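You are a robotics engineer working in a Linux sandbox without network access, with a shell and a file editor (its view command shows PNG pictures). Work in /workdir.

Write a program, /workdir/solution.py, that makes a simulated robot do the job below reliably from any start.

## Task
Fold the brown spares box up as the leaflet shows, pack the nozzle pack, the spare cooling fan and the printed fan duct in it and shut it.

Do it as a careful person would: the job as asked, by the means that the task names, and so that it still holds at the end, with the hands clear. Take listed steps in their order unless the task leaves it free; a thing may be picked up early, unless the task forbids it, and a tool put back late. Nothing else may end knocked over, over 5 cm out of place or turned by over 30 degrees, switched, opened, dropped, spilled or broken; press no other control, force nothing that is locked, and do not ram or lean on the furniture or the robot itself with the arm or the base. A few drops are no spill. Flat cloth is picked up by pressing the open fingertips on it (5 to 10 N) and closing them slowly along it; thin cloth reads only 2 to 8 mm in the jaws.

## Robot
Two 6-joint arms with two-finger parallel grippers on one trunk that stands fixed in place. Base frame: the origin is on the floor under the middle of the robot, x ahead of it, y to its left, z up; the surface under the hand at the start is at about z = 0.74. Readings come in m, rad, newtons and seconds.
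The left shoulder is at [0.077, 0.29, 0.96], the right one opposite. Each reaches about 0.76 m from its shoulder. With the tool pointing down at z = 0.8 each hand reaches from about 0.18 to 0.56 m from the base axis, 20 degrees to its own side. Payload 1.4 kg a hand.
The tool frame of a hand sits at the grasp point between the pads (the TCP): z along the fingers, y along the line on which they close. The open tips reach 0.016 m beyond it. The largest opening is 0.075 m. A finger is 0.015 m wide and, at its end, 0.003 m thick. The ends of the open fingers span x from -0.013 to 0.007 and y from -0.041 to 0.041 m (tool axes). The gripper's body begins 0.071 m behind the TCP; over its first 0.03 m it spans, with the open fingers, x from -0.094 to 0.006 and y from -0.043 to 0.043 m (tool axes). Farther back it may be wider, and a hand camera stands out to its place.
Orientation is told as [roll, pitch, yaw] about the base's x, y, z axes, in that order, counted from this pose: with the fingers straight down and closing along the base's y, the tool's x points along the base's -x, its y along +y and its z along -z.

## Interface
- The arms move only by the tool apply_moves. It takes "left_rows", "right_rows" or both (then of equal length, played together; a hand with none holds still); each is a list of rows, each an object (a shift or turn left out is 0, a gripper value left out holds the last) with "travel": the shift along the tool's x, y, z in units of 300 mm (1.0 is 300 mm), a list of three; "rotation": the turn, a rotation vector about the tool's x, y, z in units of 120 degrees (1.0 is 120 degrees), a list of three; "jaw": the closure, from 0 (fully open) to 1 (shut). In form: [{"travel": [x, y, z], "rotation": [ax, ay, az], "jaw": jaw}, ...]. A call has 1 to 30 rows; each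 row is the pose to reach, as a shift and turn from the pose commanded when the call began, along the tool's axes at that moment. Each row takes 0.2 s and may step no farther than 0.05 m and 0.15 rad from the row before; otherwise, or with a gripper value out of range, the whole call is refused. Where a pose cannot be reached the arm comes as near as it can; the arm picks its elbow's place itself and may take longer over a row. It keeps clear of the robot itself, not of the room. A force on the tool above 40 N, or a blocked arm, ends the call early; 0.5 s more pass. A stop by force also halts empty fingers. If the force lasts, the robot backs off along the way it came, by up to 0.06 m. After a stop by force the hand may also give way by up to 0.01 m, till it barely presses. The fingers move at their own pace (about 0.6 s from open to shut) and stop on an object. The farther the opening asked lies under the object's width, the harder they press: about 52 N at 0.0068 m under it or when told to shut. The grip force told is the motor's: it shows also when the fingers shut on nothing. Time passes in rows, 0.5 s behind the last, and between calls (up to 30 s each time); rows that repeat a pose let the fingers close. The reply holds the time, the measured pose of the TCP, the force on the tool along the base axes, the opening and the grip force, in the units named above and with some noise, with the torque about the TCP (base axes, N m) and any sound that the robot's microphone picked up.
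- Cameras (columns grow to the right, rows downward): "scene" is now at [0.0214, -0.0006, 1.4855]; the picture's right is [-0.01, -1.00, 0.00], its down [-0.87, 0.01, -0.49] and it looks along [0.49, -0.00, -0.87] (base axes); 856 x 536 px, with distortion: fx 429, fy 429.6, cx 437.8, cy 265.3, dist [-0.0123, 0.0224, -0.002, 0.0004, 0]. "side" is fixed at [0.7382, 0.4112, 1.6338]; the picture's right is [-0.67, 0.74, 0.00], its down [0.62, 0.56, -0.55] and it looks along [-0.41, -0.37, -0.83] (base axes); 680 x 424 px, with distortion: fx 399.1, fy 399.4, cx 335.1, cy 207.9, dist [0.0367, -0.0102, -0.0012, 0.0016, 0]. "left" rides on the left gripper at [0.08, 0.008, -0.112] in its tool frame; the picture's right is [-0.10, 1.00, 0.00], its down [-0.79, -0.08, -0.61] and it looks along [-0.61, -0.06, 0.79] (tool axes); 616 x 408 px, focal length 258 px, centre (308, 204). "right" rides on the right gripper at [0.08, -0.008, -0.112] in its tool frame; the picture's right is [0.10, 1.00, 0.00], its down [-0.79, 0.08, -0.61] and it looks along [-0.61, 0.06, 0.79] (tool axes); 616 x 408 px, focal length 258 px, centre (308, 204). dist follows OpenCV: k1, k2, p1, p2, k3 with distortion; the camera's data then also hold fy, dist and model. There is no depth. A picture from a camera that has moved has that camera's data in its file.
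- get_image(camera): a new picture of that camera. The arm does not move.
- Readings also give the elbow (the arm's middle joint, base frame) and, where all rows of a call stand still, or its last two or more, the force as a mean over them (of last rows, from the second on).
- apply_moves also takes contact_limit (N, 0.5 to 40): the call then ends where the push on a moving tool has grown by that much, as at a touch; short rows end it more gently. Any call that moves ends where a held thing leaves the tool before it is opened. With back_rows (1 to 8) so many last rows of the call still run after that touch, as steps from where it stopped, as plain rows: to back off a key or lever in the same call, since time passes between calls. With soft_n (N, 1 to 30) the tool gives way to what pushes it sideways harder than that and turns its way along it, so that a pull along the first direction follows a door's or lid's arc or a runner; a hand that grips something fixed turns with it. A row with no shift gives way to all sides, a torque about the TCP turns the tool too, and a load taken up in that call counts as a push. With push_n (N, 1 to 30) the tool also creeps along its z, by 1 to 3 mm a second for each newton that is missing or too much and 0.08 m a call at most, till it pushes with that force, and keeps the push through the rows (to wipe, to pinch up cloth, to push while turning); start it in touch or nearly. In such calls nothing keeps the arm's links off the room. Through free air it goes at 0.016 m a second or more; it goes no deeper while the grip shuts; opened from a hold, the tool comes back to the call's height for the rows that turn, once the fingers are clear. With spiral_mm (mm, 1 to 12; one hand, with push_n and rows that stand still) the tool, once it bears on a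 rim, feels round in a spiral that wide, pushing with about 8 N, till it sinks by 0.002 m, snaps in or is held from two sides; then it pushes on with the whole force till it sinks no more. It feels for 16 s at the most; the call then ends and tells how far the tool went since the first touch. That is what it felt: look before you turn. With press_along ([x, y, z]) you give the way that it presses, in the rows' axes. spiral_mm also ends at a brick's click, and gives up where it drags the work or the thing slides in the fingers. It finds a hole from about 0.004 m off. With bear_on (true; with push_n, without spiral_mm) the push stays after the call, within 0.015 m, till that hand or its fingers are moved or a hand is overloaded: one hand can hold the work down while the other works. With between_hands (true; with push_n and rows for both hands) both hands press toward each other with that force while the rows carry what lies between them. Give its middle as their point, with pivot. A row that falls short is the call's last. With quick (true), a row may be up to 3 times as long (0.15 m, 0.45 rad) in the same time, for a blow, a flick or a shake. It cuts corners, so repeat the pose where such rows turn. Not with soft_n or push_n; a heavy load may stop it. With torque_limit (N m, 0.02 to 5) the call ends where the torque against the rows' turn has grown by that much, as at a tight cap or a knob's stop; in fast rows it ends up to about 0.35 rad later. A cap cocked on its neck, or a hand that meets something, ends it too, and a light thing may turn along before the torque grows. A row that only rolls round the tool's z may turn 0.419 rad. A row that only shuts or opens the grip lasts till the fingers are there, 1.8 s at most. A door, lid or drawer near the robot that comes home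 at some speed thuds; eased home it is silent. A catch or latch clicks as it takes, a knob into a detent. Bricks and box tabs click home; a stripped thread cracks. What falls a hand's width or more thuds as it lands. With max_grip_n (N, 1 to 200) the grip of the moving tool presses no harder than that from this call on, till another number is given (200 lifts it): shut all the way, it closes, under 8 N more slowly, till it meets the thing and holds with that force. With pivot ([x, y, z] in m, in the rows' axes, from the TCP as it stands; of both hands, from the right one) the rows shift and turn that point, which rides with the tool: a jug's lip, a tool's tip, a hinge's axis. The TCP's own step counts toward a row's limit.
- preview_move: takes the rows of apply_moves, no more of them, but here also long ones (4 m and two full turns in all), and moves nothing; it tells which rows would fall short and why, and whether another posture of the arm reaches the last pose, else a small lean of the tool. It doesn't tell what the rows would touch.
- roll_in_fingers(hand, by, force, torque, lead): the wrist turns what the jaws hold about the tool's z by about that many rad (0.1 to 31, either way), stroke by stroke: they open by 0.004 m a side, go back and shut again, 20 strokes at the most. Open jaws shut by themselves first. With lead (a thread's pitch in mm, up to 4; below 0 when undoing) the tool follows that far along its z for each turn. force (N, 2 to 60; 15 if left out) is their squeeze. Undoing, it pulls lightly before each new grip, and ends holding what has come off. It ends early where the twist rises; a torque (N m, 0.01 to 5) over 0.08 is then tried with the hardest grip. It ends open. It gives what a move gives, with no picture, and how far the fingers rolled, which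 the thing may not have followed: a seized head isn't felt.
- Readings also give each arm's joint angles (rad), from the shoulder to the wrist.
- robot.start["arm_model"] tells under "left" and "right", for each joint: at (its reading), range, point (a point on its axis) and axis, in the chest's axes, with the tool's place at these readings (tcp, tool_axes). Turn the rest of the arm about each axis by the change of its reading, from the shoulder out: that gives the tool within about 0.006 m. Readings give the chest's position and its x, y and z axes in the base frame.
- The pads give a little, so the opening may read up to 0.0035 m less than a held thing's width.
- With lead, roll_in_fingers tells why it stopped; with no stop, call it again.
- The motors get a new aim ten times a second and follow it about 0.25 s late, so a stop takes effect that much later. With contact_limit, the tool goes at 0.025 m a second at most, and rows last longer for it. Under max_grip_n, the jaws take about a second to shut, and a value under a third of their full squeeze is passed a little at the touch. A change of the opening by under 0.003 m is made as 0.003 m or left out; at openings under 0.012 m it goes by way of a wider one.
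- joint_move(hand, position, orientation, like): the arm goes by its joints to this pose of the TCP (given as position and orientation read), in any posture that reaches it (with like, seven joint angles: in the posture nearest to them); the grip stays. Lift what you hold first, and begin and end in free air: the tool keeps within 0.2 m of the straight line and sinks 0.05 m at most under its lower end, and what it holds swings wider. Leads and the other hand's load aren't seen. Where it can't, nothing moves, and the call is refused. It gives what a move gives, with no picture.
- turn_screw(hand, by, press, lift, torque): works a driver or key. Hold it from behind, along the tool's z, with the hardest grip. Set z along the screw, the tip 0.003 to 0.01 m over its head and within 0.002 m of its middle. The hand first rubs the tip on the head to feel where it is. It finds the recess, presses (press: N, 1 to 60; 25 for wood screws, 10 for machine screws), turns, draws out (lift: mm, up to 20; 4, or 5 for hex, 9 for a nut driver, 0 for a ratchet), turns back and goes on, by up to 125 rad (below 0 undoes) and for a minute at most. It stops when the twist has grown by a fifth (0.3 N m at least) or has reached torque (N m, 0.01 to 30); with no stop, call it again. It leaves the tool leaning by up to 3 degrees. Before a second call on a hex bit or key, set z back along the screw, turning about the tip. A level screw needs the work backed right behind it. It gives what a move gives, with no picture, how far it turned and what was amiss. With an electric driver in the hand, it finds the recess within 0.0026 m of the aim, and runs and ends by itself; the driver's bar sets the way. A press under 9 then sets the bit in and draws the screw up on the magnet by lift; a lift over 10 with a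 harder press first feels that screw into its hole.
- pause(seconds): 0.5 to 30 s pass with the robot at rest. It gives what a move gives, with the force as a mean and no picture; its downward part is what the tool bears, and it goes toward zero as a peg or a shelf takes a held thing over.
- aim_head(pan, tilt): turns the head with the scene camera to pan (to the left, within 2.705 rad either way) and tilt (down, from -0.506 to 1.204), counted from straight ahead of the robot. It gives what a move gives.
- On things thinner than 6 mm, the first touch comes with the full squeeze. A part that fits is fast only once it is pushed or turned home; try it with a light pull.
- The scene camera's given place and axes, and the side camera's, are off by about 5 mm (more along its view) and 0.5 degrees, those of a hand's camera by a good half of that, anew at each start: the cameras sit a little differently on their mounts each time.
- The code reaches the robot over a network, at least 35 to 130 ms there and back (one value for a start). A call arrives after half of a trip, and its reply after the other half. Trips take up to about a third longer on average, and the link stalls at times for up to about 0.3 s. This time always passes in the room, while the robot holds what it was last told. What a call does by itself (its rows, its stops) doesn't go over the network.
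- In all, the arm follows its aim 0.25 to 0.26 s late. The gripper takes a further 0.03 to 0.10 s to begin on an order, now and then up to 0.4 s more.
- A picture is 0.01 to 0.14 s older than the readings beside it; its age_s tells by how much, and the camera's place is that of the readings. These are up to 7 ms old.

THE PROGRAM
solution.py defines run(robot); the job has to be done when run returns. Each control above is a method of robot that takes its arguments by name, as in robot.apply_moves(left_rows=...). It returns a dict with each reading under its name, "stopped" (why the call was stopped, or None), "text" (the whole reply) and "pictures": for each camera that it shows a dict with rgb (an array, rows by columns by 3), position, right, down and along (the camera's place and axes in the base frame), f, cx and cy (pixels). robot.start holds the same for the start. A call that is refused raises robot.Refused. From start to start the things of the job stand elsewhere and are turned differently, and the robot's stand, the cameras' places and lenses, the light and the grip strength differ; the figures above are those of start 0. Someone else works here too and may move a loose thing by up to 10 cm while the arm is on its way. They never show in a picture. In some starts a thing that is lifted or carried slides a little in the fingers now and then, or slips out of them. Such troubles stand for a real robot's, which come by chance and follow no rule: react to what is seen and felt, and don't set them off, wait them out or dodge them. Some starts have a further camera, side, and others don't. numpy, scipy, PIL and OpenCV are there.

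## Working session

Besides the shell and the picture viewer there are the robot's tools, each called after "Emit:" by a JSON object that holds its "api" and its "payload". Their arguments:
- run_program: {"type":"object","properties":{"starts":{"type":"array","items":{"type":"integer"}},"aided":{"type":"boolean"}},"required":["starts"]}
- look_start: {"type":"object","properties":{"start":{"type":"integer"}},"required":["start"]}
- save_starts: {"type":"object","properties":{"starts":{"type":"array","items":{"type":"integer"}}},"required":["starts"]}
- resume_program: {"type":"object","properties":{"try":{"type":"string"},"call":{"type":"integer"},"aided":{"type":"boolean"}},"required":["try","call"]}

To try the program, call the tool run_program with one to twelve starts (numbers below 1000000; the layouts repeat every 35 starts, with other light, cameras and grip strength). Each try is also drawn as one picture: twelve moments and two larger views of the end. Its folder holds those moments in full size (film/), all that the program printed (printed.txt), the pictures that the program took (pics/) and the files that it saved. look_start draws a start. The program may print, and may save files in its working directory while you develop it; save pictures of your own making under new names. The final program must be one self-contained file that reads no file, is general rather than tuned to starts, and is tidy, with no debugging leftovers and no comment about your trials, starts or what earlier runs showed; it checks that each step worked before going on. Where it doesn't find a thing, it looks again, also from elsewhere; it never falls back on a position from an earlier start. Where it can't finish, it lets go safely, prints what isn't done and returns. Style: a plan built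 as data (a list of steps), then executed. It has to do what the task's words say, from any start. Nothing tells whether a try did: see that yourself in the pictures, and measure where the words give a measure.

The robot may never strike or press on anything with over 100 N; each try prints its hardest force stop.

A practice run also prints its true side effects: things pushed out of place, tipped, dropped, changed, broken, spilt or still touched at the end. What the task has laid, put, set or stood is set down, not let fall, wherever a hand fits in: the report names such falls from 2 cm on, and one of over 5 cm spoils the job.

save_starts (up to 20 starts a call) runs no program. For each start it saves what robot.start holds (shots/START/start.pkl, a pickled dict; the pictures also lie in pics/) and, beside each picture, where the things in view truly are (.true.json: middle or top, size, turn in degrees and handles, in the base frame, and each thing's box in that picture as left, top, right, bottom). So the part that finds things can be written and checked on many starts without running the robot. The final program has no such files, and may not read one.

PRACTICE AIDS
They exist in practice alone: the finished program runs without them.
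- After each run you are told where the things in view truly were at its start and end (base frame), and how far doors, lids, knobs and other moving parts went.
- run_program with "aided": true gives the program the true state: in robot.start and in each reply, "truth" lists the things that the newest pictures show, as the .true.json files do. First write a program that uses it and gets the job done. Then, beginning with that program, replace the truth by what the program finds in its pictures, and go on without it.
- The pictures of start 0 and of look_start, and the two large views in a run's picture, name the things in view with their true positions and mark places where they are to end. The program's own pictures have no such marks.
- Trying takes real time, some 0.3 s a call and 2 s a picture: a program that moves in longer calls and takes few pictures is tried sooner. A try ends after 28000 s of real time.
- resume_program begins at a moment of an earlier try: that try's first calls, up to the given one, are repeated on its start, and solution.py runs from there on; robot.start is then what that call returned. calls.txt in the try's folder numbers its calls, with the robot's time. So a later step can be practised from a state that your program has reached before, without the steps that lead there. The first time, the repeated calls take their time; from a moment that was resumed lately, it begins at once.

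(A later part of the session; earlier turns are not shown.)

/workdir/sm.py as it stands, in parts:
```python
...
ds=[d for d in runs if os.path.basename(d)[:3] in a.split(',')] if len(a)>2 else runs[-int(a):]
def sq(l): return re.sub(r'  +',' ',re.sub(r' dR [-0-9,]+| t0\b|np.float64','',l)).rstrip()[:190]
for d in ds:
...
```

```bash
cd /workdir && cat src/55_survey.py src/40_belief.py
```

```text
# ---------------------------------------------------------------- getting ready

GLANCES = ((0.1, 1.0), (0.5, 1.0), (-0.4, 1.0), (0.1, 0.75))      # pan and tilt of the head
LID_CHOICES = [dict(back=88, lid=93, flap=87), dict(back=87, lid=83, flap=55), dict(back=85, lid=65, flap=60),
               *[dict(back=back, lid=lid, flap=60) for back in (50, 68, 85) for lid in (20, 45)],
               *[dict(back=back, lid=0, flap=60) for back in (0, 16, 32, 48)]]
FOLD_CHOICES = [LID_CHOICES,
                [dict(front=front, top=35, inner=83) for front in (54, 70)] + [dict(front=54, top=2, inner=93)]
                 + [dict(front=90, top=90, inner=90)],
                *[[{name: angle} for angle in range(0, 101, 16)] for name in NAMES[1:]]]
BLANK_MIDDLE = (0, 50, 0)


class Surveyor(Rig):
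    """Finds the things on the table."""

    def __init__(self, robot):
        super().__init__(robot)
        self.table_edge, self.glance, self.spares = 0.0, None, {}
        self.stowed = {}          # place (mm) and yaw in the box of each spare that is packed
        self.carrying = None      # name of the spare in the right hand, with the side and pitch of the grip
        for hand in HANDS:
            self.belief.see_fingers(Camera(robot.start["pictures"][hand]), hand)

    def park(self, *hands):
        for hand in hands or HANDS:
            side = 1 if hand == "left" else -1
            R = tool_axes(-Z, camera=np.array([-1, -0.6 * side, 0]))
            self.go(hand, Pose((0.30, side * 0.48, 0.98), R, 0.0 if self.carrying and hand == "right" else OPEN))

    def search(self, what, find):
        """Turn the head from glance to glance till find succeeds on its picture."""
        for glance in sorted(GLANCES, key=lambda g: g != self.glance):
            if glance != self.glance:
                self.take(self.robot.aim_head(pan=glance[0], tilt=glance[1]))
                self.belief.forget_scene()
                self.glance = glance
            if find(self.picture("scene")):
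                return
        raise Setback(f"the {what} is not to be seen")

    def find_box(self, camera, yaws=range(-180, 180, 4)):
        near = self.box.p
        view = TopView(camera, (near[0], near[1], TABLE), (0.3, 0.5), 0.004, self.room.hides)
        if "board" in self.room.blocks:
            view.seen &= block_distance(view.points, *self.room.blocks["board"]) > 0.006
        panels = [(self.box.corners(name) - near) @ self.box.R for name in NAMES]
        fit, foot, yaw = view.find(view.shows_card(), panels, yaws, 0.016, view.points[..., 0] > self.table_edge)
        log('  box',f'{fit:.2f}',fm(foot,1e3),yaw)
        if fit > 0.4:
            self.belief.place(foot[0], foot[1], yaw)
        return fit > 0.4

    def find_surroundings(self, camera):
        view = TopView(camera, (0.5, 0.0, TABLE), (0.4, 0.65), 0.004, self.room.hides)
        mat = view.points[view.shows_mat()]
        self.table_edge = (np.percentile(mat[:, 0], 1) if len(mat) > 500 else self.box.p[0] - 0.1) - 0.017
        contrast, leaflet = find_leaflet(camera, self.box.p, self.room.hides)
        view.seen &= self.box.distance(view.points) > 0.008
        fit, foot, yaw = view.find(view.warmth > 0.13, [BOARD], range(0, 180, 3), 0.012,
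                                   view.points[..., 0] > self.table_edge)
        log('  room',f'{contrast:.3f}',fm(leaflet,1,3),f'board {fit:.2f}',fm(foot,1e3),yaw,f'edge {self.table_edge:.3f}')
        self.room.blocks.update(leaflet=leaflet_block(*leaflet), board=block_round(BOARD, foot, yaw))
        return contrast > 0.04 and fit > 0.45

    def ground(self, place):
        """The point of the board or else the table under this place."""
        on_board = block_distance(np.r_[place[:2], TABLE + 0.004], *self.room.blocks["board"]) < 0
        return np.r_[place[:2], TABLE + BOARD[:, 2].max() * on_board]

    def find_spare(self, name, camera, near=None, reach=0.3, pitch=0.002):
        near = self.room.blocks["board"][0] if near is None else near
        view = TopView(camera, self.ground(near), reach, pitch, self.room.hides)
        fit, foot, yaw = view.find(view.shows(name), [SPARES[name]], range(0, ALIKE[name], 4), 0.008,
                                   view.points[..., 0] > self.table_edge)
        log('  spare',name,f'{fit:.2f}',fm(foot,1e3),yaw)
        if fit > 0.45:
            self.note_spare(name, self.ground(foot), yaw)
        return fit > 0.45

    def note_spare(self, name, foot, yaw):
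        self.spares[name], self.room.blocks[name] = (foot, yaw), block_round(SPARES[name], foot, yaw)

    def survey(self):
        self.park()
        self.search("box", self.find_box)
        self.look("scene")
        self.search("leaflet, the board or a spare", lambda camera: self.find_surroundings(camera)
                    and all([self.find_spare(name, camera) for name in SPARES]))

    def view(self, hand="left"):
        """Bring a hand's camera to where it overlooks the whole box."""
        middle = self.box.at(0, 70, 0)
        poses = [Pose(middle + (-0.06, 0, height), about(Y, pitch) @ DOWN)
                 for height, pitch in ((0.25, 0), (0.22, 0), (0.25, -8), (0.19, 0), (0.2, -15))]
        self.go(hand, max(poses, key=lambda pose: min(self.ease(hand, [pose], ()), 0.12)))

    def refind_box(self):
        """Find the box anew after something unforeseen, with the angles of the creases that were being bent."""
        self.search("box", self.find_box)
        unsure = [choices for choices in FOLD_CHOICES if self.belief.spread(next(iter(choices[0]))) > 20]
        self.belief.loosen(0, 0, 5)
        self.view()
        for choices in unsure[:1]:
            self.look("left", [partial(self.belief.expect, 8, **choice) for choice in choices])
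        self.look("left")
        self.park("left")

    def calibrate(self, hand):
        """Look at the blank from several sides, which shows how this arm's readings err."""
        side = 1 if hand == "left" else -1
        middle = self.box.at(*BLANK_MIDDLE) + (0.03 if hand == "left" else -0.13) * Y
        views = [((0, 0, 0.15), 0, 0, -15), ((0, 0.06, 0.09), 30, 25, -10), ((0.02, -0.08, 0.07), -30, -25, -10),
                 ((-0.03, 0, 0.06), -80, 0, -20), ((0, 0.04, 0.05), -20, -25, -25), ((-0.05, 0.05, 0.07), -50, 15, -30)]
        seen = 0
        for shift, yaw, roll, pitch in views:
            R = about(Z, side * yaw) @ about(X, side * roll) @ about(Y, pitch) @ DOWN
            for nearer in (0, 0.05, 0.1):
                pose = Pose(middle + np.array(shift) * (1, side, 1), R)
                pose = pose.changed(nearer * unit((self.arms[hand].points[0] - middle) * (1, 1, 0)))
                if self.ease(hand, [pose]) > 0.1:
                    self.go(hand, pose)
                    self.look(hand)
                    seen += 1
                    break
        self.park(hand)
        if seen < 3:
            raise Setback(f"the {hand} arm does not reach the box")


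# ---------------------------------------------------------------- what is known of box, arms and cameras

def layout():
    sizes = [("box", 6), ("creases", len(NAMES)), ("scene", 6)]
    sizes += [((hand, name), 6) for hand in HANDS for name in ERRORS]
    ends = np.cumsum([size for _, size in sizes])
    return {key: slice(end - size, end) for (key, size), end in zip(sizes, ends)}, ends[-1]


SLOT, STATES = layout()


class Belief:
    """A Kalman filter over the box's pose and creases and the errors of arms and cameras."""

    def __init__(self, arms):
        self.arms = arms
        self.box = Box([0.4, 0, TABLE + CARD / 2], np.eye(3), np.zeros(len(NAMES)))
        self.P = np.eye(STATES) * 1e-12
        self.forget_scene()
        for hand in HANDS:
            for name, spread in ERRORS.items():
                self.doubt(SLOT[hand, name], spread)
        self.seen_at = {hand: arms[hand].q.copy() for hand in HANDS}

    def doubt(self, slot, spread):
        """Forget these states but for the given spread."""
        self.P[slot, :] = self.P[:, slot] = 0
        self.P[slot, slot] = np.diag(np.square(spread) + 1e-12)

    def forget_scene(self):
        self.scene = np.zeros(6)
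        self.doubt(SLOT["scene"], [0.005, 0.005, 0.007, 0.009, 0.009, 0.009])

    def place(self, x, y, yaw, shift=0.008, twist=2.0):
        """The box lies on the table about here."""
        self.box = Box([x, y, TABLE + CARD / 2], about(Z, yaw), self.box.angles)
        self.doubt(SLOT["box"], [shift, shift, 0.0003, 0.002, 0.002, np.radians(twist)])

    def loosen(self, shift, twist, bend=2):
        """The box may have slid (m, degrees), and its raised panels may have been nudged (degrees)."""
        self.P[SLOT["box"], SLOT["box"]] += np.diag([shift, shift, 0, 0, 0, np.radians(twist)]) ** 2
        self.P[SLOT["creases"], SLOT["creases"]] += np.diag(np.radians(bend) * (self.box.angles > 0.2)) ** 2

    def expect(self, spread, **degrees):
        self.box = self.box.folded(**degrees)
        for name in degrees:
            i = SLOT["creases"].start + INDEX[name]
            self.doubt(slice(i, i + 1), [np.radians(spread)])

    def unsettle(self, *names):
        """These creases are about to be bent, and may end at any angle."""
        self.expect(30, **{name: self.box[name] for name in names})

    def spread(self, name):
        i = SLOT["creases"].start + INDEX[name]
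        return np.degrees(np.sqrt(self.P[i, i]))

    def snapshot(self):
        return self.box, self.scene, {hand: dict(arm.errors) for hand, arm in self.arms.items()}

    def shift_from(self, snapshot, dx):
        box, scene, errors = snapshot
        move = dx[SLOT["box"]]
        self.box = Box(box.p + move[:3], turn(move[3:]) @ box.R, box.angles + dx[SLOT["creases"]])
        self.scene = scene + dx[SLOT["scene"]]
        for hand, arm in self.arms.items():
            arm.errors = {name: errors[hand][name] + dx[SLOT[hand, name]] for name in ERRORS}

    def fade_play(self, hand):
        """What a picture told of an arm's play holds only near that posture."""
        arm, slot = self.arms[hand], SLOT[hand, "play"]
        kept = 0.9 * np.exp(-norm(arm.q - self.seen_at[hand]) / 0.3)
        self.P[slot, :] *= kept
        self.P[:, slot] *= kept
        self.P[slot, slot] += np.diag(ERRORS["play"] ** 2) * (1 - kept ** 2)
        arm.errors["play"] = arm.errors["play"] * kept
        self.seen_at[hand] = arm.q.copy()

    def set_camera(self, camera, name):
        """Put the camera where it truly is; return how it moves with each state."""
        J = np.zeros((6, STATES))
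        if name not in HANDS:
            camera.p, camera.R = camera.told[0] + self.scene[:3], turn(self.scene[3:]) @ camera.told[1]
            J[:, SLOT["scene"]] = np.eye(6)
            return J
        arm = self.arms[name]
        p, R, points, axes = arm.true_chain(arm.q, arm.aim)
        mount = arm.errors["mount"]
        camera.p, camera.R = p + R @ (arm.eye + mount[:3]), R @ turn(mount[3:]) @ arm.eye_axes
        joints = arm.jacobian(camera.p, points, axes)
        J[:, SLOT[name, "zero"]] = J[:, SLOT[name, "play"]] = joints
        J[:, SLOT[name, "flex"]] = joints * arm.load(arm.q, arm.aim)
        J[:, SLOT[name, "mount"]] = np.kron(np.eye(2), R)
        J[:, SLOT[name, "foot"]] = np.block([[np.eye(3), -skew(camera.p - points[0])], [np.zeros((3, 3)), np.eye(3)]])
        return J

    def box_rows(self, edges, camera_moves):
        """Pixels that each edge point moves outward per unit of each state."""
        box, pull, points = self.box, edges.pull, edges.points
        H = -np.c_[pull, np.cross(points - edges.camera.p, pull)] @ camera_moves
        H[:, SLOT["box"]] += np.c_[pull, np.cross(points - box.p, pull)]
        for i in range(1, len(NAMES)):
            pivot, axis = box.turns[i] @ PIVOT[i] + box.shifts[i], box.turns[i] @ AXIS[i]
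            H[:, SLOT["creases"].start + i] = np.cross(points - pivot, pull) @ axis * CARRIES[i, edges.panel]
        return H

    def refine(self, measure, radii):
        """Fit the states to what measure(radius, P) finds, searching ever more narrowly."""
        start, dx, P = self.snapshot(), np.zeros(STATES), self.P
        prior = np.linalg.inv(self.P)
        for radius in radii:
            H, offsets, noise, searched = measure(radius, self.P)
            found = np.isfinite(offsets)
            H, offsets, noise, step = H[found], offsets[found], noise[found], np.zeros(STATES)
            for _ in range(5):
                weight = 1 / (1 + ((offsets - H @ step) / np.maximum(0.7, searched[found] / 4)) ** 2) / noise ** 2
                P = np.linalg.inv(H.T * weight @ H + prior)
                step = P @ (H.T * weight @ offsets - prior @ dx)
            dx = dx + step
            self.shift_from(start, dx)
        self.P = (P + P.T) / 2

    def see_box(self, camera, name, hidden=None):
        """Take in a picture; return the box's edges and which of them are where they should be."""
        def measure(radius, P):
            camera_moves = self.set_camera(camera, name)
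            edges = Edges(camera, self.box, hidden)
            if len(edges.uv) == 0:
                return np.zeros((0, STATES)), np.zeros(0), np.zeros(0), np.zeros(0)
            H = self.box_rows(edges, camera_moves)
            searched = np.clip(2.5 * np.sqrt((H @ P * H).sum(1)), 3, radius)
            return H, edges.offsets(searched), np.where(edges.on_card, 2.0, 1.0), searched

        self.refine(measure, (40, 28, 20, 14, 9, 6, 4, 3, 3) if name in HANDS else (12, 9, 6, 4, 3, 3))
        self.set_camera(camera, name)
        edges = Edges(camera, self.box, hidden)
        return edges, abs(edges.offsets(np.full(len(edges.uv), 3))) < 1.5 if len(edges.uv) else np.zeros(0, bool)

    def see_best(self, camera, name, guesses, hidden):
        """Take in a picture under that one of several guesses which it bears out best."""
        start, P, results = self.snapshot(), self.P, []
        for guess in guesses:
            self.shift_from(start, np.zeros(STATES))
            self.P = P.copy()
            guess()
            edges, fits = self.see_box(camera, name, hidden)
            results.append((fits.sum() - 0.5 * (~fits).sum(), self.snapshot(), self.P, edges, fits))
        _, best, self.P, edges, fits = max(results, key=lambda result: result[0])
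        self.shift_from(best, np.zeros(STATES))
        return edges, fits

    def see_fingers(self, camera, hand):
        """The open fingertips show how the hand's camera sits on its mount."""
        arm = self.arms[hand]
        tips, along = finger_edges(arm.gap)

        def measure(radius, _):
            self.set_camera(camera, hand)
            p, R = arm.pose()
            points = tips @ R.T + p
            uv, normal, pull = camera.across(points, along @ R.T, unit(np.cross(points - camera.p, along @ R.T)))
            steps, rgb = camera.profiles(uv, normal, radius + 2)
            light, searched = rgb.sum(-1), np.full(len(uv), radius)
            slope = light[:, 2:] - light[:, :-2]
            H = np.zeros((len(uv), STATES))
            H[:, SLOT[hand, "mount"]] = -np.c_[pull @ R, np.cross(points - camera.p, pull) @ R]
            offsets = best_peaks(steps[1:-1], slope, slope / (light[:, :-2] + 60), searched, 0.2)
            return H, offsets, np.full(len(uv), 0.8), searched

        self.refine(measure, (14, 9, 5, 3, 3))
```

```bash
cd /workdir && grep -hE "bent.*side[LR]=1[0-9][0-9]" runs/*/log.txt | sed -E 's/ dR [-0-9,]+//g; s/ t0//; s/  +/ /g' | cut -c1-150 | tail -30; cat src/10_box.py | sed -n 1,100p
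```

```text
 39 bent l:-71,3,7 e -11,3,5 F -6,2,22 g13/7 | box -1,1,-0 y-0 sideL=137 fearL=-5 bearL=-5
 63 bent l:66,-3,4 e 9,-3,3 F 2,1,21 g14/7 | box 0,0,-0 y-0 sideR=138 bearR=-6 fearR=-6 sideL=83
 71 bent l:53,-3,4 e 12,-3,2 F 1,0,20 g22/6 | box 2,-1,-0 y0 sideR=141 bearR=-8 fearR=-8 sideL=83
 45 bent l:-67,24,4 e -11,-1,3 F -3,2,22 g16/6 | box -3,0,-0 y-0 sideL=135
 62 bent l:-65,-1,6 e -23,-1,4 F -5,-1,24 g15/6 | box -1,-2,-0 y-0 sideL=140 fearL=-11 bearL=-11
 97 bent l:-78,1,5 e -11,1,4 F -2,-0,21 g7/7 | box -2,4,-0 y-1 sideL=138 bearL=-6 fearL=-6
105 bent l:56,2,8 e 15,2,7 F 7,-2,15 g15/5 | box -1,4,-0 y0 sideR=142 bearR=-10 fearR=-10
 53 bent l:56,-9,3 e -7,-9,2 F -3,1,25 g6/12 | box -4,0,-0 y-0 sideR=159 bearR=-71 fearR=-71
 45 bent l:-72,25,7 e -5,0,5 F 1,-0,25 g3/14 | box 0,7,-0 y-1 sideL=147 bearL=-22 fearL=-22
 86 bent l:64,-4,4 e 1,-4,3 F 0,-1,22 g6/9 | box 0,-4,-0 y-0 sideR=150 fearR=-32 bearR=-33
# ---------------------------------------------------------------- the box's cutting pattern
# Box frame: origin in the middle of the bottom, x along its length, y toward the lid, z up.

CARD = 0.0028


def mirrored(points):
    return [(-x, y) for x, y in reversed(points)]


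def whole(half):
    return half + mirrored(half)


SIDE = [(86.5, -65.7), (135.7, -65.7), (135.7, 65.7), (86.5, 65.7)]
FRONT_EAR = [(90, -125), (124.2, -125), (134, -105.7), (134, -65.7), (90, -65.7)]
BACK_EAR = [(90, 65.7), (134, 65.7), (134, 103.3), (123.7, 122), (90, 122)]
WING = [(82, 124.5), (91, 127), (100.4, 134.6), (110.8, 147.6), (122.5, 168), (122.5, 224), (82, 239)]

# name: panel it hangs on, middle of its crease, direction away from the crease, outline (mm, lying flat)
PANELS = {
    "base": (None, (0, 0), (0, 0), whole([(86.5, -69.1), (86.5, 69.2)])),
    "sideL": ("base", (-86.5, 0), (-1, 0), mirrored(SIDE)),
    "sideR": ("base", (86.5, 0), (1, 0), SIDE),
    "fearL": ("sideL", (-112, -65.7), (0, -1), mirrored(FRONT_EAR)),
    "fearR": ("sideR", (112, -65.7), (0, -1), FRONT_EAR),
    "bearL": ("sideL", (-112, 65.7), (0, 1), mirrored(BACK_EAR)),
    "bearR": ("sideR", (112, 65.7), (0, 1), BACK_EAR),
    "front": ("base", (0, -69.1), (0, -1), whole([(86.5, -118), (86.5, -69.1)])),
    "top": ("front", (0, -118), (0, -1), whole([(84, -124.7), (84, -118)])),
    "inner": ("top", (0, -124.7), (0, -1), whole([(81, -171.5), (84, -124.7)])),
    "back": ("base", (0, 69.2), (0, 1), whole([(86.5, 69.2), (86.5, 118.1)])),
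    "lid": ("back", (0, 118.1), (0, 1), whole([(82.4, 118.1), (82.4, 246.2)])),
    "wingL": ("lid", (-82, 182), (-1, 0), mirrored(WING)),
    "wingR": ("lid", (82, 182), (1, 0), WING),
    "flap": ("lid", (0, 246.2), (0, 1), whole([(77, 246.2), (65.5, 286)])),
}
NAMES = list(PANELS)
INDEX = {name: i for i, name in enumerate(NAMES)}
PARENT = [INDEX.get(p[0], -1) for p in PANELS.values()]
PIVOT = np.array([(*p[1], 0) for p in PANELS.values()]) / 1000
AWAY = np.array([(*p[2], 0) for p in PANELS.values()], float)
AXIS = np.cross(AWAY, Z)
OUTLINE = [np.array(p[3]) / 1000 for p in PANELS.values()]


def carried():
    """carried()[i, j]: folding crease i moves panel j."""
    table = np.eye(len(NAMES), dtype=bool)
    for j in range(1, len(NAMES)):
        table[:, j] |= table[:, PARENT[j]]
    return table


def moved_by(name):
    return [other for other, moved in zip(NAMES, CARRIES[INDEX[name]]) if moved]


def half_planes(outline):
    along = np.roll(outline, -1, 0) - outline
    normals = unit(np.stack([along[:, 1], -along[:, 0]], 1))
    return normals, (normals * outline).sum(1)


CARRIES = carried()
BOUNDS = [half_planes(o) for o in OUTLINE]


def edge_samples(step=0.004):
    """Points along all panel edges: panel number, place, outward normal."""
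    rows = []
    for i, outline in enumerate(OUTLINE):
        for a, b, normal in zip(outline, np.roll(outline, -1, 0), BOUNDS[i][0]):
            count = max(1, int(norm(b - a) / step))
            for share in (np.arange(count) + 0.5) / count:
                p = a + (b - a) * share
                on_tab = NAMES[i] == "inner" and p[1] < -0.171 and 0.032 < abs(p[0]) < 0.065
                rows.append((i, *(p + normal * 0.0025 * on_tab), 0, *normal, 0))
    rows = np.array(rows)
    return rows[:, 0].astype(int), rows[:, 1:4], rows[:, 4:7]


EDGE_PANEL, EDGE_POINT, EDGE_NORMAL = edge_samples()


class Box:
    """The box at one pose with one set of crease angles (rad)."""

    def __init__(self, p, R, angles):
        self.p, self.R, self.angles = np.array(p, float), R, np.array(angles, float)
        turns, shifts = [R], [self.p]
        for i in range(1, len(NAMES)):
            fold = turn(AXIS[i] * angles[i])
            turns.append(turns[PARENT[i]] @ fold)
            shifts.append(turns[PARENT[i]] @ (PIVOT[i] - fold @ PIVOT[i]) + shifts[PARENT[i]])
        self.turns, self.shifts = np.array(turns), np.array(shifts)

    def __getitem__(self, name):
        return np.degrees(self.angles[INDEX[name]])
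```

```bash
cd /workdir && sed -n 24,143p runs/067_start34/log.txt | grep -v -E "spare|room| bite " | sed -E 's/ dR [-0-9,]+//g; s/ t0//; s/np.float64//g; s/  +/ /g' | cut -c1-150
```

```text
== mark 2 call 24 t=36
-- 3 raise one side @24
 pinch sideL start 0 inset 3 0 1 0 45 [50. 45. 50.]
 look 26 l 91/134 0,-1,1 [32/34] 
 29 bent l:-87,-0,4 e -3,-0,2 F -1,-1,22 g44/0 | box 0,6,-0 y-0 sideL=13
 31 off l:-84,-2,66 e -1,-2,0 F -0,0,-1 g61/0 | box 0,6,1 y-0 
 look 32 l 82/87 0,2,-0 [32/33] 
 pinch sideL start 11 inset 15 0 -1 0 60 [85. 59. 51.]
 look 34 l 119/147 1,-0,0 [32/34] 
 37 bent l:-79,1,7 e -7,1,6 F -3,1,21 g45/0 | box 5,7,-0 y-1 sideL=74
 39 off l:-72,-3,67 e -0,-3,1 F 0,0,-1 g61/0 | box 6,7,1 y-1 sideL=42
 look 40 l 175/199 -6,1,0 [52/54] 
 pinch sideL start 43 inset 19 25 -1 0 60 [155. 60. 8.]
 look 42 l 177/197 1,-1,0 [54/58] 
 45 bent l:-72,25,7 e -5,0,5 F 1,-0,25 g3/14 | box 0,7,-0 y-1 sideL=147 bearL=-22 fearL=-22
 47 off l:-70,22,67 e -2,-3,2 F -1,2,-1 g34/0 | box 1,8,1 y-1 sideL=90
 look 48 l 129/162 1,0,-1 [50/55] fearL=0/-24 bearL=0/-24
== mark 3 call 48 t=131
-- 4 lay the box ready @48
 slide ('sideL', 25, 0, -1) 18 17 411,210,741
 look 50 l 183/264 0,-2,-0 [51/72] fearL=0/-24 bearL=0/-24
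 55 slid l:72,37,31 e 2,-3,-2 F 0,-2,1 g2/51 | box -5,86,1 y161 
 look 57 l 176/267 3,-2,-0 [41/74] fearL=0/-24 bearL=0/-24
 57 off l:-83,16,72 e 1,-2,-0 F 0,1,-2 g30/0 | box 1,-4,1 y-0 
== mark 4 call 57 t=160
-- 5 raise the near side @57
== mark 5 call 57 t=160
-- 6 raise the far side @57
 pinch sideR start 0 inset 3 0 1 0 45 [50. 45. 50.]
 look 59 l 116/163 -0,-1,1 [34/34] 
 62 bent l:86,-1,3 e 3,-1,1 F 6,-0,19 g45/0 | box 3,-3,-0 y1 sideR=8
 64 off l:84,3,65 e 0,3,-1 F -2,0,-1 g61/0 | box 2,-3,1 y1 
 look 65 l 120/160 -2,-2,-0 [34/34] 
 pinch sideR start 8 inset 3 0 1 0 45 [54. 44. 50.]
 look 67 l 108/168 0,1,0 [33/34] 
 >> 70 stopped in row 14 (left hand): the held thing left the tool; the commanded pose is now the measured one
 71 off l:79,-0,62 e -5,-0,-14 F -5,-0,-0 g75/0 | box -3,-4,1 y-1 sideR=18
 look 72 l 118/161 5,1,0 [33/33] 
 pinch sideR start 18 inset 16 0 -1 0 60 [94. 59. 48.]
 look 75 l 85/139 -1,-1,0 [32/34] 
 >> 78 stopped in row 14 (left hand): the held thing left the tool; the commanded pose is now the measured one
 79 off l:66,-5,63 e -4,-5,-13 F -2,-0,-1 g75/0 | box -9,-3,1 y-1 sideR=35
 look 80 l 156/216 9,1,0 [57/66] fearL=0/-23
 pinch sideR start 35 inset 23 0 -1 0 60 [157. 60. 9.]
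 look 83 l 112/174 -0,0,0 [49/66] fearL=0/-23
 86 bent l:64,-4,4 e 1,-4,3 F 0,-1,22 g6/9 | box 0,-4,-0 y-0 sideR=150 fearR=-32 bearR=-33
 88 off l:65,3,64 e 1,3,-1 F 0,0,-2 g37/0 | box -1,-4,1 y-0 sideR=92 fearR=-29 bearR=-29
 look 89 l 94/183 1,-3,1 [55/70] fearL=-0/-23 fearR=-0/-29 bearL=0/-23 bearR=0/-29
== mark 6 call 89 t=258
-- 7 crease the inner wall @89
 pinch inner start 0 inset 3 -30 1 0 45 [50. 44. 48.]
 look 91 l 105/170 1,2,0 [61/62] fearL=-0/-23 fearR=-0/-29 bearL=0/-23 bearR=0/-29
 94 bent l:-32,-124,5 e -2,-2,4 F -1,-0,25 g50/7 | box 0,-7,1 y-0 inner=44 top=7
 96 off l:-30,-122,63 e 0,0,0 F 2,-1,-1 g58/0 | box 0,-7,1 y-0 inner=24 top=0
 look 97 l 103/155 -1,2,0 [60/61] fearL=-0/-23 fearR=-0/-29 bearL=0/-23 bearR=0/-29
 pinch inner start 25 inset 21 -15 1 0 60 [89. 43. 48.]
 look 99 l 80/123 2,1,0 [61/62] fearL=-0/-23 fearR=-0/-29 bearL=0/-23 bearR=0/-29
102 bent l:-17,-107,5 e -2,-3,4 F -4,0,25 g41/0 | box 1,-5,1 y-1 inner=88 top=9
104 off l:-17,-108,64 e -2,-4,1 F 5,-1,-3 g63/0 | box 1,-5,1 y-1 inner=49 top=1
 look 105 l 138/204 -0,1,-1 [95/104] fearL=-0/-23 fearR=-0/-29 bearL=0/-23 bearR=0/-29
== mark 7 call 105 t=315
-- 8 fold an ear in @105
 bend fearL -117,-106,0,1 [ -0. 155.]
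 look 107 l 126/219 -1,-1,-1 [86/88] fearL=-0/-23 fearR=-0/-29 bearL=0/-23 bearR=0/-29
109 grip l:-91,-104,45 e -4,-4,14 F -3,-1,11 g0/37 | box 7,-3,6 y1 t4 fearL=-15 sideL=86 front=4 back=-2
111 bent l:-84,-20,17 e -11,15,-14 F 2,-1,-1 g0/37 | box 0,-4,1 y-1 sideL=81 fearL=-17 front=1 back=-0
114 off l:-55,-64,66 e -0,1,-0 F 1,-0,-0 g24/0 | box 0,-4,1 y-1 
 look 115 l 194/329 3,-3,-0 [68/69] fearL=88/-17 fearR=-0/-30 bearL=0/-23 bearR=0/-29
== mark 8 call 115 t=353
-- 9 fold an ear in @115
 bend fearR 117,-106,180,1 [ -0. 155.]
 look 117 l 169/407 -1,2,0 [87/94] fearL=88/-17 fearR=0/-30 bearL=0/-23 bearR=0/-29
!! SETBACK the box is not as it was thought to be look < bend < fold_ear
117 at l:83,-112,63 e 1,-0,-3 F 5,-2,-0 g24/0 | r:-64,-699,237 e 0,0,0 F -1,-0,-0 g75/0 | box 3,-7,1 y-0 
 box 0.86 395,216,740 -4
 look 125 l 325/503 1,2,-1 [53/60] fearL=84/-17 bearL=0/-23 bearR=0/-29
 bend fearR 117,-106,180,1 [ -0. 155.]
 look 132 l 183/419 -2,2,-1 [89/96] fearL=84/-17 fearR=0/-30 bearL=0/-23 bearR=0/-29
!! SETBACK the box is not as it was thought to be look < bend < fold_ear
132 at l:85,-113,66 e 1,-1,1 F -5,3,1 g24/0 | r:-57,-698,238 e 1,1,-1 F 2,-0,1 g75/0 | box 3,-6,1 y0 
 box 0.85 396,215,740 -4
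 look 139 l 309/499 1,3,-1 [48/60] fearL=82/-17 bearL=0/-23 bearR=0/-29
 bend fearR 117,-106,180,1 [ -0. 155.]
 look 146 l 202/435 -3,-1,-1 [87/96] fearL=82/-17 fearR=0/-30 bearL=0/-23 bearR=0/-29
148 grip l:84,-111,26 e -1,1,-4 F 1,-1,-0 g0/36 | box 2,-5,0 y0 sideR=88
150 bent l:52,-20,3 e -15,3,-28 F 4,-2,-1 g0/37 | box 3,-5,0 y0 sideR=80
153 off l:42,-66,67 e -1,-1,-0 F 1,-1,-1 g24/0 | box 2,-5,0 y0 
 look 154 l 152/196 -2,-1,-1 [76/76] fearL=82/-17 fearR=-19/-29 bearL=0/-23 bearR=0/-29
 bend fearR 117,-106,180,1 [ -7. 155.]
 look 156 l 205/408 -0,2,-1 [85/104] fearL=79/-17 bearL=0/-23 bearR=0/-29
158 grip l:94,-111,28 e -2,0,-1 F -1,0,0 g2/50 | box 7,4,0 y-7 t1 fearR=-13 sideR=82
160 bent l:58,-18,29 e -10,6,-2 F 2,-0,10 g2/51 | box 188,-83,2 y-150 t2 fearR=1 sideR=93 back=-2
163 off l:42,-65,65 e -1,-1,-2 F 0,-1,-2 g24/0 | box 193,-37,0 y-124 fearR=-22 sideR=88 back=-0
 look 164 l 11/203 -4,21,0 [0/71] fearL=79/-18 fearR=13/-22 bearL=0/-23 bearR=0/-29
!! SETBACK the box is not as it was thought to be look < gauge < fold_ear
164 at l:42,-65,66 e -1,-1,-1 F 0,-1,-2 g24/0 | r:-63,-698,239 e 0,1,1 F 2,-0,1 g75/0 | box 193,-37,0 y-124 
 box 0.53 657,103,740 40
!! SETBACK the left arm does not reach go < view < refind_box < recover
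169 at l:-33,518,239 e -2,-1,0 F 1,-1,-0 g75/0 | r:-647,-217,238 e 1,1,-1 F 1,-2,1 g75/0 | box -10,93,1 y-167 
 box 0.80 589,179,740 -128
!! SETBACK the left arm does not reach go < view < refind_box < recover
174 at l:-59,-412,241 e 1,1,2 F 1,-0,1 g75/0 | r:698,177,237 e 1,-1,-1 F -0,4,1 g75/0 | box 8,7,1 y1 
EXC RuntimeError('too many setbacks') setback_log:2202 < carry_out:2086 < steps:2207 < <lambda>:2210
```

```bash
cd /workdir && cat src/30_vision.py; sed -n 100,167p src/10_box.py; sed -n 1,60p src/47_find.py
```

```text
# ---------------------------------------------------------------- pictures

class Camera:
    def __init__(self, picture):
        self.p = np.array(picture["position"], float)
        self.R = squared_up([picture["right"], picture["down"], picture["along"]])
        self.told = self.p, self.R
        self.f = np.array([picture["f"], picture.get("fy", picture["f"])])
        self.centre = np.array([picture["cx"], picture["cy"]]) - 0.5
        self.dist = np.array(picture.get("dist", np.zeros(5)), float)
        self.image = cv2.GaussianBlur(np.asarray(picture["rgb"], np.float32), (0, 0), 0.6)
        self.size = np.array(self.image.shape[1::-1])

    def project(self, points):
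        local = (points - self.p) @ self.R
        depth = np.maximum(local[..., 2], 1e-3)
        x, y = local[..., 0] / depth, local[..., 1] / depth
        k1, k2, p1, p2, k3 = self.dist
        r2 = np.minimum(x * x + y * y, 3)
        swell = 1 + k1 * r2 + k2 * r2 ** 2 + k3 * r2 ** 3
        return np.stack([x * swell + 2 * p1 * x * y + p2 * (r2 + 2 * x * x),
                         y * swell + p1 * (r2 + 2 * y * y) + 2 * p2 * x * y], -1) * self.f + self.centre

    def sees(self, points, border=4):
        uv = self.project(points)
        ahead = (points - self.p) @ self.R[:, 2] > np.maximum(0.03, 0.45 * norm(points - self.p))
        return ahead & (uv > border).all(-1) & (uv < self.size - 1 - border).all(-1)

    def rays(self, uv):
        matrix = np.array([[self.f[0], 0, self.centre[0]], [0, self.f[1], self.centre[1]], [0, 0, 1]])
        flat = cv2.undistortPoints(np.array(uv, float).reshape(-1, 1, 2), matrix, self.dist).reshape(-1, 2)
        return np.c_[flat, np.ones(len(flat))] @ self.R.T

    def colours(self, uv):
        uv = uv.astype(np.float32)
        return cv2.remap(self.image, uv[..., 0], uv[..., 1], cv2.INTER_LINEAR, borderMode=cv2.BORDER_REPLICATE)

    def across(self, points, along, out):
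        """For edge points: pixel, outward normal in the picture, and pixels outward per metre moved."""
        uv = self.project(points)
        tangent = self.project(points + along * 0.001) - uv
        normal = unit(np.stack([tangent[:, 1], -tangent[:, 0]], 1))
        scale = ((self.project(points + out * 0.001) - uv) * normal).sum(1)[:, None] * 1000
        return uv, normal * np.sign(scale), out * abs(scale)

    def profiles(self, uv, normal, reach):
        steps = np.arange(-reach, reach + 1.0)
        return steps, self.colours(uv[:, None] + normal[:, None] * steps[:, None])


def warmth(rgb):
    """About 0.26 on card, 0 on grey things and below that on the mat, in light and shade alike."""
    return (2 * rgb[..., 0] - rgb[..., 1] - rgb[..., 2]) / (rgb.sum(-1) + 20)


def best_peaks(steps, slope, score, radius, least):
    """Offset of the best peak of slope in each profile; nan where there is none."""
    peak = np.pad((slope[:, 1:-1] >= slope[:, :-2]) & (slope[:, 1:-1] > slope[:, 2:]), ((0, 0), (1, 1)))
    score = score * peak * (abs(steps) <= radius[:, None])
    k = (score * np.exp(-0.5 * (steps / radius[:, None]) ** 2)).argmax(1).clip(1, len(steps) - 2)
    i = np.arange(len(k))
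    before, top, after = slope[i, k - 1], slope[i, k], slope[i, k + 1]
    fine = np.clip(0.5 * (before - after) / np.minimum(before - 2 * top + after, -1e-6), -1, 1)
    return np.where(score[i, k] > least, steps[k] + fine, np.nan)


class Edges:
    """The box's edges that a camera should see."""

    def __init__(self, camera, box, hidden=None):
        turns, shifts = box.turns[EDGE_PANEL], box.shifts[EDGE_PANEL]
        eye = np.einsum("nij,ni->nj", turns, camera.p - shifts)
        face = np.sign(eye[:, 2]) * np.where(((eye - EDGE_POINT) * EDGE_NORMAL).sum(1) > 0, -1, 1)
        points = np.einsum("nij,nj->ni", turns, EDGE_POINT + face[:, None] * Z * CARD / 2) + shifts
        normals = np.einsum("nij,nj->ni", turns, EDGE_NORMAL)
        along = np.cross(turns[:, :, 2], normals)
        out = np.cross(unit(points - camera.p), along)
        k = np.flatnonzero(camera.sees(points) & (norm(out) > 0.3))
        if hidden is not None:
            k = k[~hidden(camera.p, points[k])]
        points, along, out, distance = points[k], along[k], unit(out[k]), norm(points[k] - camera.p)
        outward = 0.004 * normals[k] + face[k, None] * turns[k, :, 2] * CARD / 2
        out *= np.sign((outward * out).sum(1))[:, None]
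        pixel = out * (distance / camera.f[0])[:, None]
        _, near = box.cast(camera.p, points - 1.5 * pixel, EDGE_PANEL[k])
        behind, beyond = box.cast(camera.p, points + 3 * pixel)
        level = abs((box.turns[behind, :, 2] * turns[k, :, 2]).sum(1)) > 0.9
        keep = (np.minimum(near, beyond) > 1 - 0.003 / distance) & ~(level & (abs(beyond - 1) * distance < 0.012))
        self.camera, self.panel, self.on_card = camera, EDGE_PANEL[k[keep]], behind[keep] >= 0
        self.points = points[keep]
        self.uv, self.normal, self.pull = camera.across(points[keep], along[keep], out[keep])

    def strengths(self, reach):
        steps, rgb = self.camera.profiles(self.uv, self.normal, reach + 4)
        light, warm = rgb.sum(-1), warmth(rgb)
        inside, outside = (warm[:, :-6] + warm[:, 1:-5]) / 2, (warm[:, 6:] + warm[:, 5:-1]) / 2
        tint = 2 * rgb[..., 0] - rgb[..., 1] - rgb[..., 2]
        fade, shade = tint[:, 2:-4] - tint[:, 4:-2], abs(light[:, 2:-4] - light[:, 4:-2])
        finger = (light[:, 6:] < 0.45 * light[:, :-6]) & (outside > -0.05)
        card = (inside > 0.13) & (inside < 0.42)
        against_room = np.where(card & (outside < 0.09) & ~finger, fade / (light[:, :-6] + 60), 0)
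        against_card = np.where(card & (outside > 0.13), shade / (light[:, :-6] + light[:, 6:] + 60), 0)
        on_card = self.on_card[:, None]
        return steps[3:-3], np.where(on_card, shade, fade), np.where(on_card, against_card, against_room)

    def offsets(self, radius):
        """How many pixels farther out each edge is found; nan where it is not."""
        return best_peaks(*self.strengths(int(radius.max())), radius, 0.025)


FINGER_LINE = np.array([(7, 6.6, -8), (7, 2.7, 15), (6.6, 0, 15.7), (-5, 0, 16), (-14, 0, 6)]) / 1000


def finger_edges(gap):
    """Points and directions along the outline of both fingertips, in the tool frame."""
    points, along = [], []
    for side in (-1, 1):
        line = (FINGER_LINE + Y * gap / 2) * [1, side, 1]
        for j, (a, b) in enumerate(zip(line, line[1:])):
            for share in [0.5] * 4 if j == 1 else np.linspace(0.2, 0.85, 5):
                points.append(a + (b - a) * share)
                along.append(unit(b - a) * side)
    return np.array(points), np.array(along)



    @property
    def yaw(self):
        return np.degrees(np.arctan2(self.R[1, 0], self.R[0, 0]))

    def folded(self, **degrees):
        angles = self.angles.copy()
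        for name, angle in degrees.items():
            angles[INDEX[name]] = np.radians(angle)
        return Box(self.p, self.R, angles)

    def at(self, *mm, on="base"):
        """Where a point of the flat pattern (mm) now is."""
        return self.turns[INDEX[on]] @ np.array(mm) / 1000 + self.shifts[INDEX[on]]

    def corners(self, name):
        return OUTLINE[INDEX[name]] @ self.turns[INDEX[name], :, :2].T + self.shifts[INDEX[name]]

    def flat(self):
        """Names of the panels that lie on the table."""
        return [name for i, name in enumerate(NAMES) if (abs(self.angles[CARRIES[:, i]]) < 0.1).all()]

    def cast(self, eye, points, skip=None):
        """First panel on the rays from eye through points, and how far along (1 is at the point)."""
        nearest, panel = np.full(len(points), np.inf), np.full(len(points), -1)
        for i, (normals, limits) in enumerate(BOUNDS):
            origin, rays = (eye - self.shifts[i]) @ self.turns[i], (points - eye) @ self.turns[i]
            share = (np.sign(origin[2]) * CARD / 2 - origin[2]) / np.where(abs(rays[:, 2]) < 1e-9, 1e-9, rays[:, 2])
            hit = (share > 0) & (share < nearest)
            hit &= ((origin[:2] + share[:, None] * rays[:, :2]) @ normals.T < limits).all(1)
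            if skip is not None:
                hit &= skip != i
            nearest[hit], panel[hit] = share[hit], i
        return panel, nearest

    def distance(self, points, skip=()):
        """Distance of each point from the card."""
        least = np.full(points.shape[:-1], np.inf)
        for i, (normals, limits) in enumerate(BOUNDS):
            if NAMES[i] not in skip:
                local = (points - self.shifts[i]) @ self.turns[i]
                beside = norm(np.maximum(local[..., :2] @ normals.T - limits, 0))
                least = np.minimum(least, np.hypot(beside, np.maximum(abs(local[..., 2]) - CARD / 2, 0)))
        return least


class Crease:
    """A place on a crease, with angles counted from the plane of the panel that it hangs on."""

    def __init__(self, box, name, along=0.0):
        i = INDEX[name]
        parent = box.turns[PARENT[i]]
        self.axis, self.out, self.up = parent @ AXIS[i], parent @ AWAY[i], parent[:, 2]
        self.origin = box.turns[i] @ (PIVOT[i] + abs(AXIS[i]) * along / 1000) + box.shifts[i]

    def way(self, angle):
        return self.out * cos(angle) + self.up * sin(angle)

    def at(self, radius, angle=0.0, above=0.0):
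        """A point (mm) of the panel when it stands at this angle."""
        return self.origin + (self.way(angle) * radius + self.way(angle + 90) * above) / 1000

    def astride(self, angle, inner, pitch=0.0):
        """Tool axes with the hand out along the panel and the finger `inner` on its inner face."""
        z, y = -self.way(angle), inner * self.way(angle + 90)
        return np.column_stack([np.cross(y, z), y, z]) @ about(Y, pitch)


# ---------------------------------------------------------------- finding things

def prism(outline, heights):
    """Corners (m) of an upright solid on this outline (mm)."""
    foot = np.c_[outline, np.zeros(len(outline))]
    return np.vstack([foot, foot + np.outer(np.broadcast_to(heights, len(foot)), Z)]) / 1000


def cuboid(length, width, height):
    return prism(whole([(length / 2, -width / 2), (length / 2, width / 2)]), height)


BOARD = cuboid(120, 290, 9)
PACK, FAN, DUCT = "nozzle pack", "cooling fan", "fan duct"
SPARES = {PACK: cuboid(58, 38, 18), FAN: cuboid(40, 40, 20),
          DUCT: prism(whole([(21, -22), (14, 8), (14, 22)]), (5, 20, 20, 20, 20, 5))}
ALIKE = {PACK: 180, FAN: 90, DUCT: 360}       # degrees of turn after which a spare looks the same


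def block_round(solid, foot, yaw):
    return foot + Z * solid[:, 2].max() / 2, about(Z, yaw), np.ptp(solid, axis=0) / 2


class TopView:
    """A picture laid flat on a level plane, round a middle point."""

    def __init__(self, camera, middle, reach, pitch, hidden):
        self.eye, self.middle, self.pitch = camera.p, np.array(middle, float), pitch
        xs, ys = (np.arange(-r, r, pitch) for r in np.broadcast_to(reach, 2))
        self.points = middle + np.stack(np.broadcast_arrays(xs[:, None], ys, 0.0), -1)
        self.rgb = camera.colours(camera.project(self.points))
        covered = [hidden(camera.p, rows.reshape(-1, 3)) for rows in np.array_split(self.points, 8)]
        self.seen = camera.sees(self.points) & ~np.concatenate(covered).reshape(self.rgb.shape[:2])
        self.warmth, self.light = warmth(self.rgb), self.rgb.sum(-1)

    def brush(self, radius):
        return cv2.getStructuringElement(cv2.MORPH_ELLIPSE, (2 * int(radius / self.pitch) + 1,) * 2)

    def shows_card(self):
        return (self.warmth > 0.13) & (self.warmth < 0.45)

    def shows_mat(self):
        red, green, blue = np.moveaxis(self.rgb, -1, 0)
        return self.seen & (green > 1.25 * red + 4) & (green > 1.05 * blue)

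    def shows(self, spare):
        """Where the colours of a spare are: the duct is orange, the fan black, the pack blue round a white label."""
        red, green, blue = np.moveaxis(self.rgb, -1, 0)
        usual = np.percentile(self.light[self.seen], 60) if self.seen.any() else 0
        bluish = self.seen & (blue > 1.35 * red + 8) & (blue > 1.1 * green)
        if spare == DUCT:
            return self.warmth > 0.46
        if spare == FAN:
            shown = self.seen & (self.light < 0.42 * usual) & ~bluish & (abs(self.warmth) < 0.3)
        else:
            label = (self.light > 1.2 * usual) & (self.warmth < 0.12)
            blue = cv2.morphologyEx(bluish.astype(np.uint8), cv2.MORPH_CLOSE, self.brush(0.005))
            for outline in cv2.findContours(blue, cv2.RETR_EXTERNAL, cv2.CHAIN_APPROX_SIMPLE)[0]:
                cv2.fillConvexPoly(blue, cv2.convexHull(outline), 1)
            shown = (blue > 0) | label & (cv2.dilate(blue, self.brush(0.03)) > 0)
```

```bash
cd /workdir && awk '/^-- 5/,/^-- 12/' runs/063_start0/log.txt | grep -E "pinch|bent|off|grip" | sed -E 's/ dR [-0-9,]+//g; s/ t0//; s/np.float64//g; s/  +/ /g' | cut -c1-130; sed -n 1,104p src/45_room.py | grep -n -A22 "def hides"
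```

```text
 pinch sideL start 0 inset 3 0 -1 0 45 [50. 45. 50.]
 89 bent l:-90,1,3 e -7,1,2 F -5,0,23 g46/5 | box -3,4,-0 y-1 sideL=50
 91 off l:-82,-2,66 e 1,-2,1 F 1,-0,-1 g61/0 | box -3,4,1 y-1 sideL=26
 pinch sideL start 26 inset 19 0 -1 0 45 [146. 45. 11.]
 97 bent l:-78,1,5 e -11,1,4 F -2,-0,21 g7/7 | box -2,4,-0 y-1 sideL=138 bearL=-6 fearL=-6
 99 off l:-67,0,66 e 1,0,1 F 1,-1,-3 g36/0 | box 1,4,1 y-1 sideL=82 fearL=-0 bearL=-0
 pinch sideR start 73 inset 45 0 1 0 60 [161. 30. 19.]
105 bent l:56,2,8 e 15,2,7 F 7,-2,15 g15/5 | box -1,4,-0 y0 sideR=142 bearR=-10 fearR=-10
107 off l:42,0,66 e 0,0,1 F -1,1,-1 g59/0 | box -1,4,1 y0 sideR=86 fearR=-6 bearR=-6
 pinch inner start 0 inset 3 -15 1 0 45 [50. 44. 48.]
113 bent l:-15,-126,3 e -0,-4,1 F 1,-2,22 g44/6 | box -1,3,1 y-0 inner=46 top=2
115 off l:-16,-125,64 e -1,-3,1 F 1,0,-4 g57/0 | box -1,3,1 y-0 inner=23 top=-0
 pinch inner start 24 inset 20 -15 1 0 60 [90. 45. 47.]
121 bent l:-16,-110,4 e -1,-5,2 F 3,-3,21 g41/0 | box 0,4,1 y-1 inner=88 top=6
123 off l:-16,-108,63 e -1,-3,0 F -0,0,-1 g62/0 | box 0,4,1 y-1 inner=47 top=1
128 grip l:-91,-99,29 e -1,1,-2 F -0,-0,1 g2/52 | box 0,3,1 y-1 
130 bent l:-73,-36,30 e -0,-1,-1 F -1,-1,6 g2/52 | box -3,6,1 y2 fearL=152 sideL=88
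133 off l:-54,-65,67 e 1,-1,0 F 1,1,-1 g24/0 | box -2,5,1 y2 fearL=90 sideL=82
138 grip l:87,-111,29 e -1,1,-2 F 1,-1,1 g2/52 | box -0,2,1 y-1 fearR=-0
140 bent l:66,-25,29 e -2,-2,-3 F -4,-1,10 g2/52 | box -0,2,-0 y-1 fearR=154 sideR=88
143 off l:42,-65,66 e -0,-1,-1 F -5,2,-1 g24/0 | box -0,2,1 y-1 fearR=91 sideR=86
148 grip l:86,112,26 e -2,0,-4 F -1,0,0 g2/52 | box -1,2,1 y0 bearR=-0
150 bent l:65,23,27 e -3,-1,-5 F -3,1,10 g2/52 | box 1,-2,-0 y3 bearR=151 sideR=88
153 off l:43,65,67 e 1,1,-0 F -2,-0,-1 g24/0 | box 5,-2,1 y3 bearR=89 sideR=87
159 grip l:-93,99,28 e -0,-1,-2 F -1,1,2 g2/52 | box -0,2,1 y-1 sideL=79
161 bent l:-74,37,29 e -1,2,-2 F 2,1,9 g2/52 | box -2,2,-0 y-2 bearL=154 sideL=89
164 off l:-53,64,66 e 1,-1,-0 F -1,1,-1 g24/0 | box -0,1,1 y-2 bearL=91 sideL=82
91:    def hides(self, eye, points):
92-        """Which points an arm hides from the eye."""
93-        hidden = np.zeros(len(points), bool)
94-        length = norm(points - eye)
95-        rays = (points - eye) / length[:, None]
96-        for arm in self.arms.values():
97-            centres = balls(arm, arm.q, arm.gap) - eye
98-            ahead = rays @ centres.T
99-            inside = norm(centres) ** 2 - ahead ** 2 < (1.2 * RADII + 0.004) ** 2
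100-            hidden |= (inside & (ahead > RADII) & (ahead < length[:, None]) & (norm(centres) > 1.6 * RADII)
101-                       & (norm(centres) > 0.045)).any(1)
102-        return hidden
103-
104-
```

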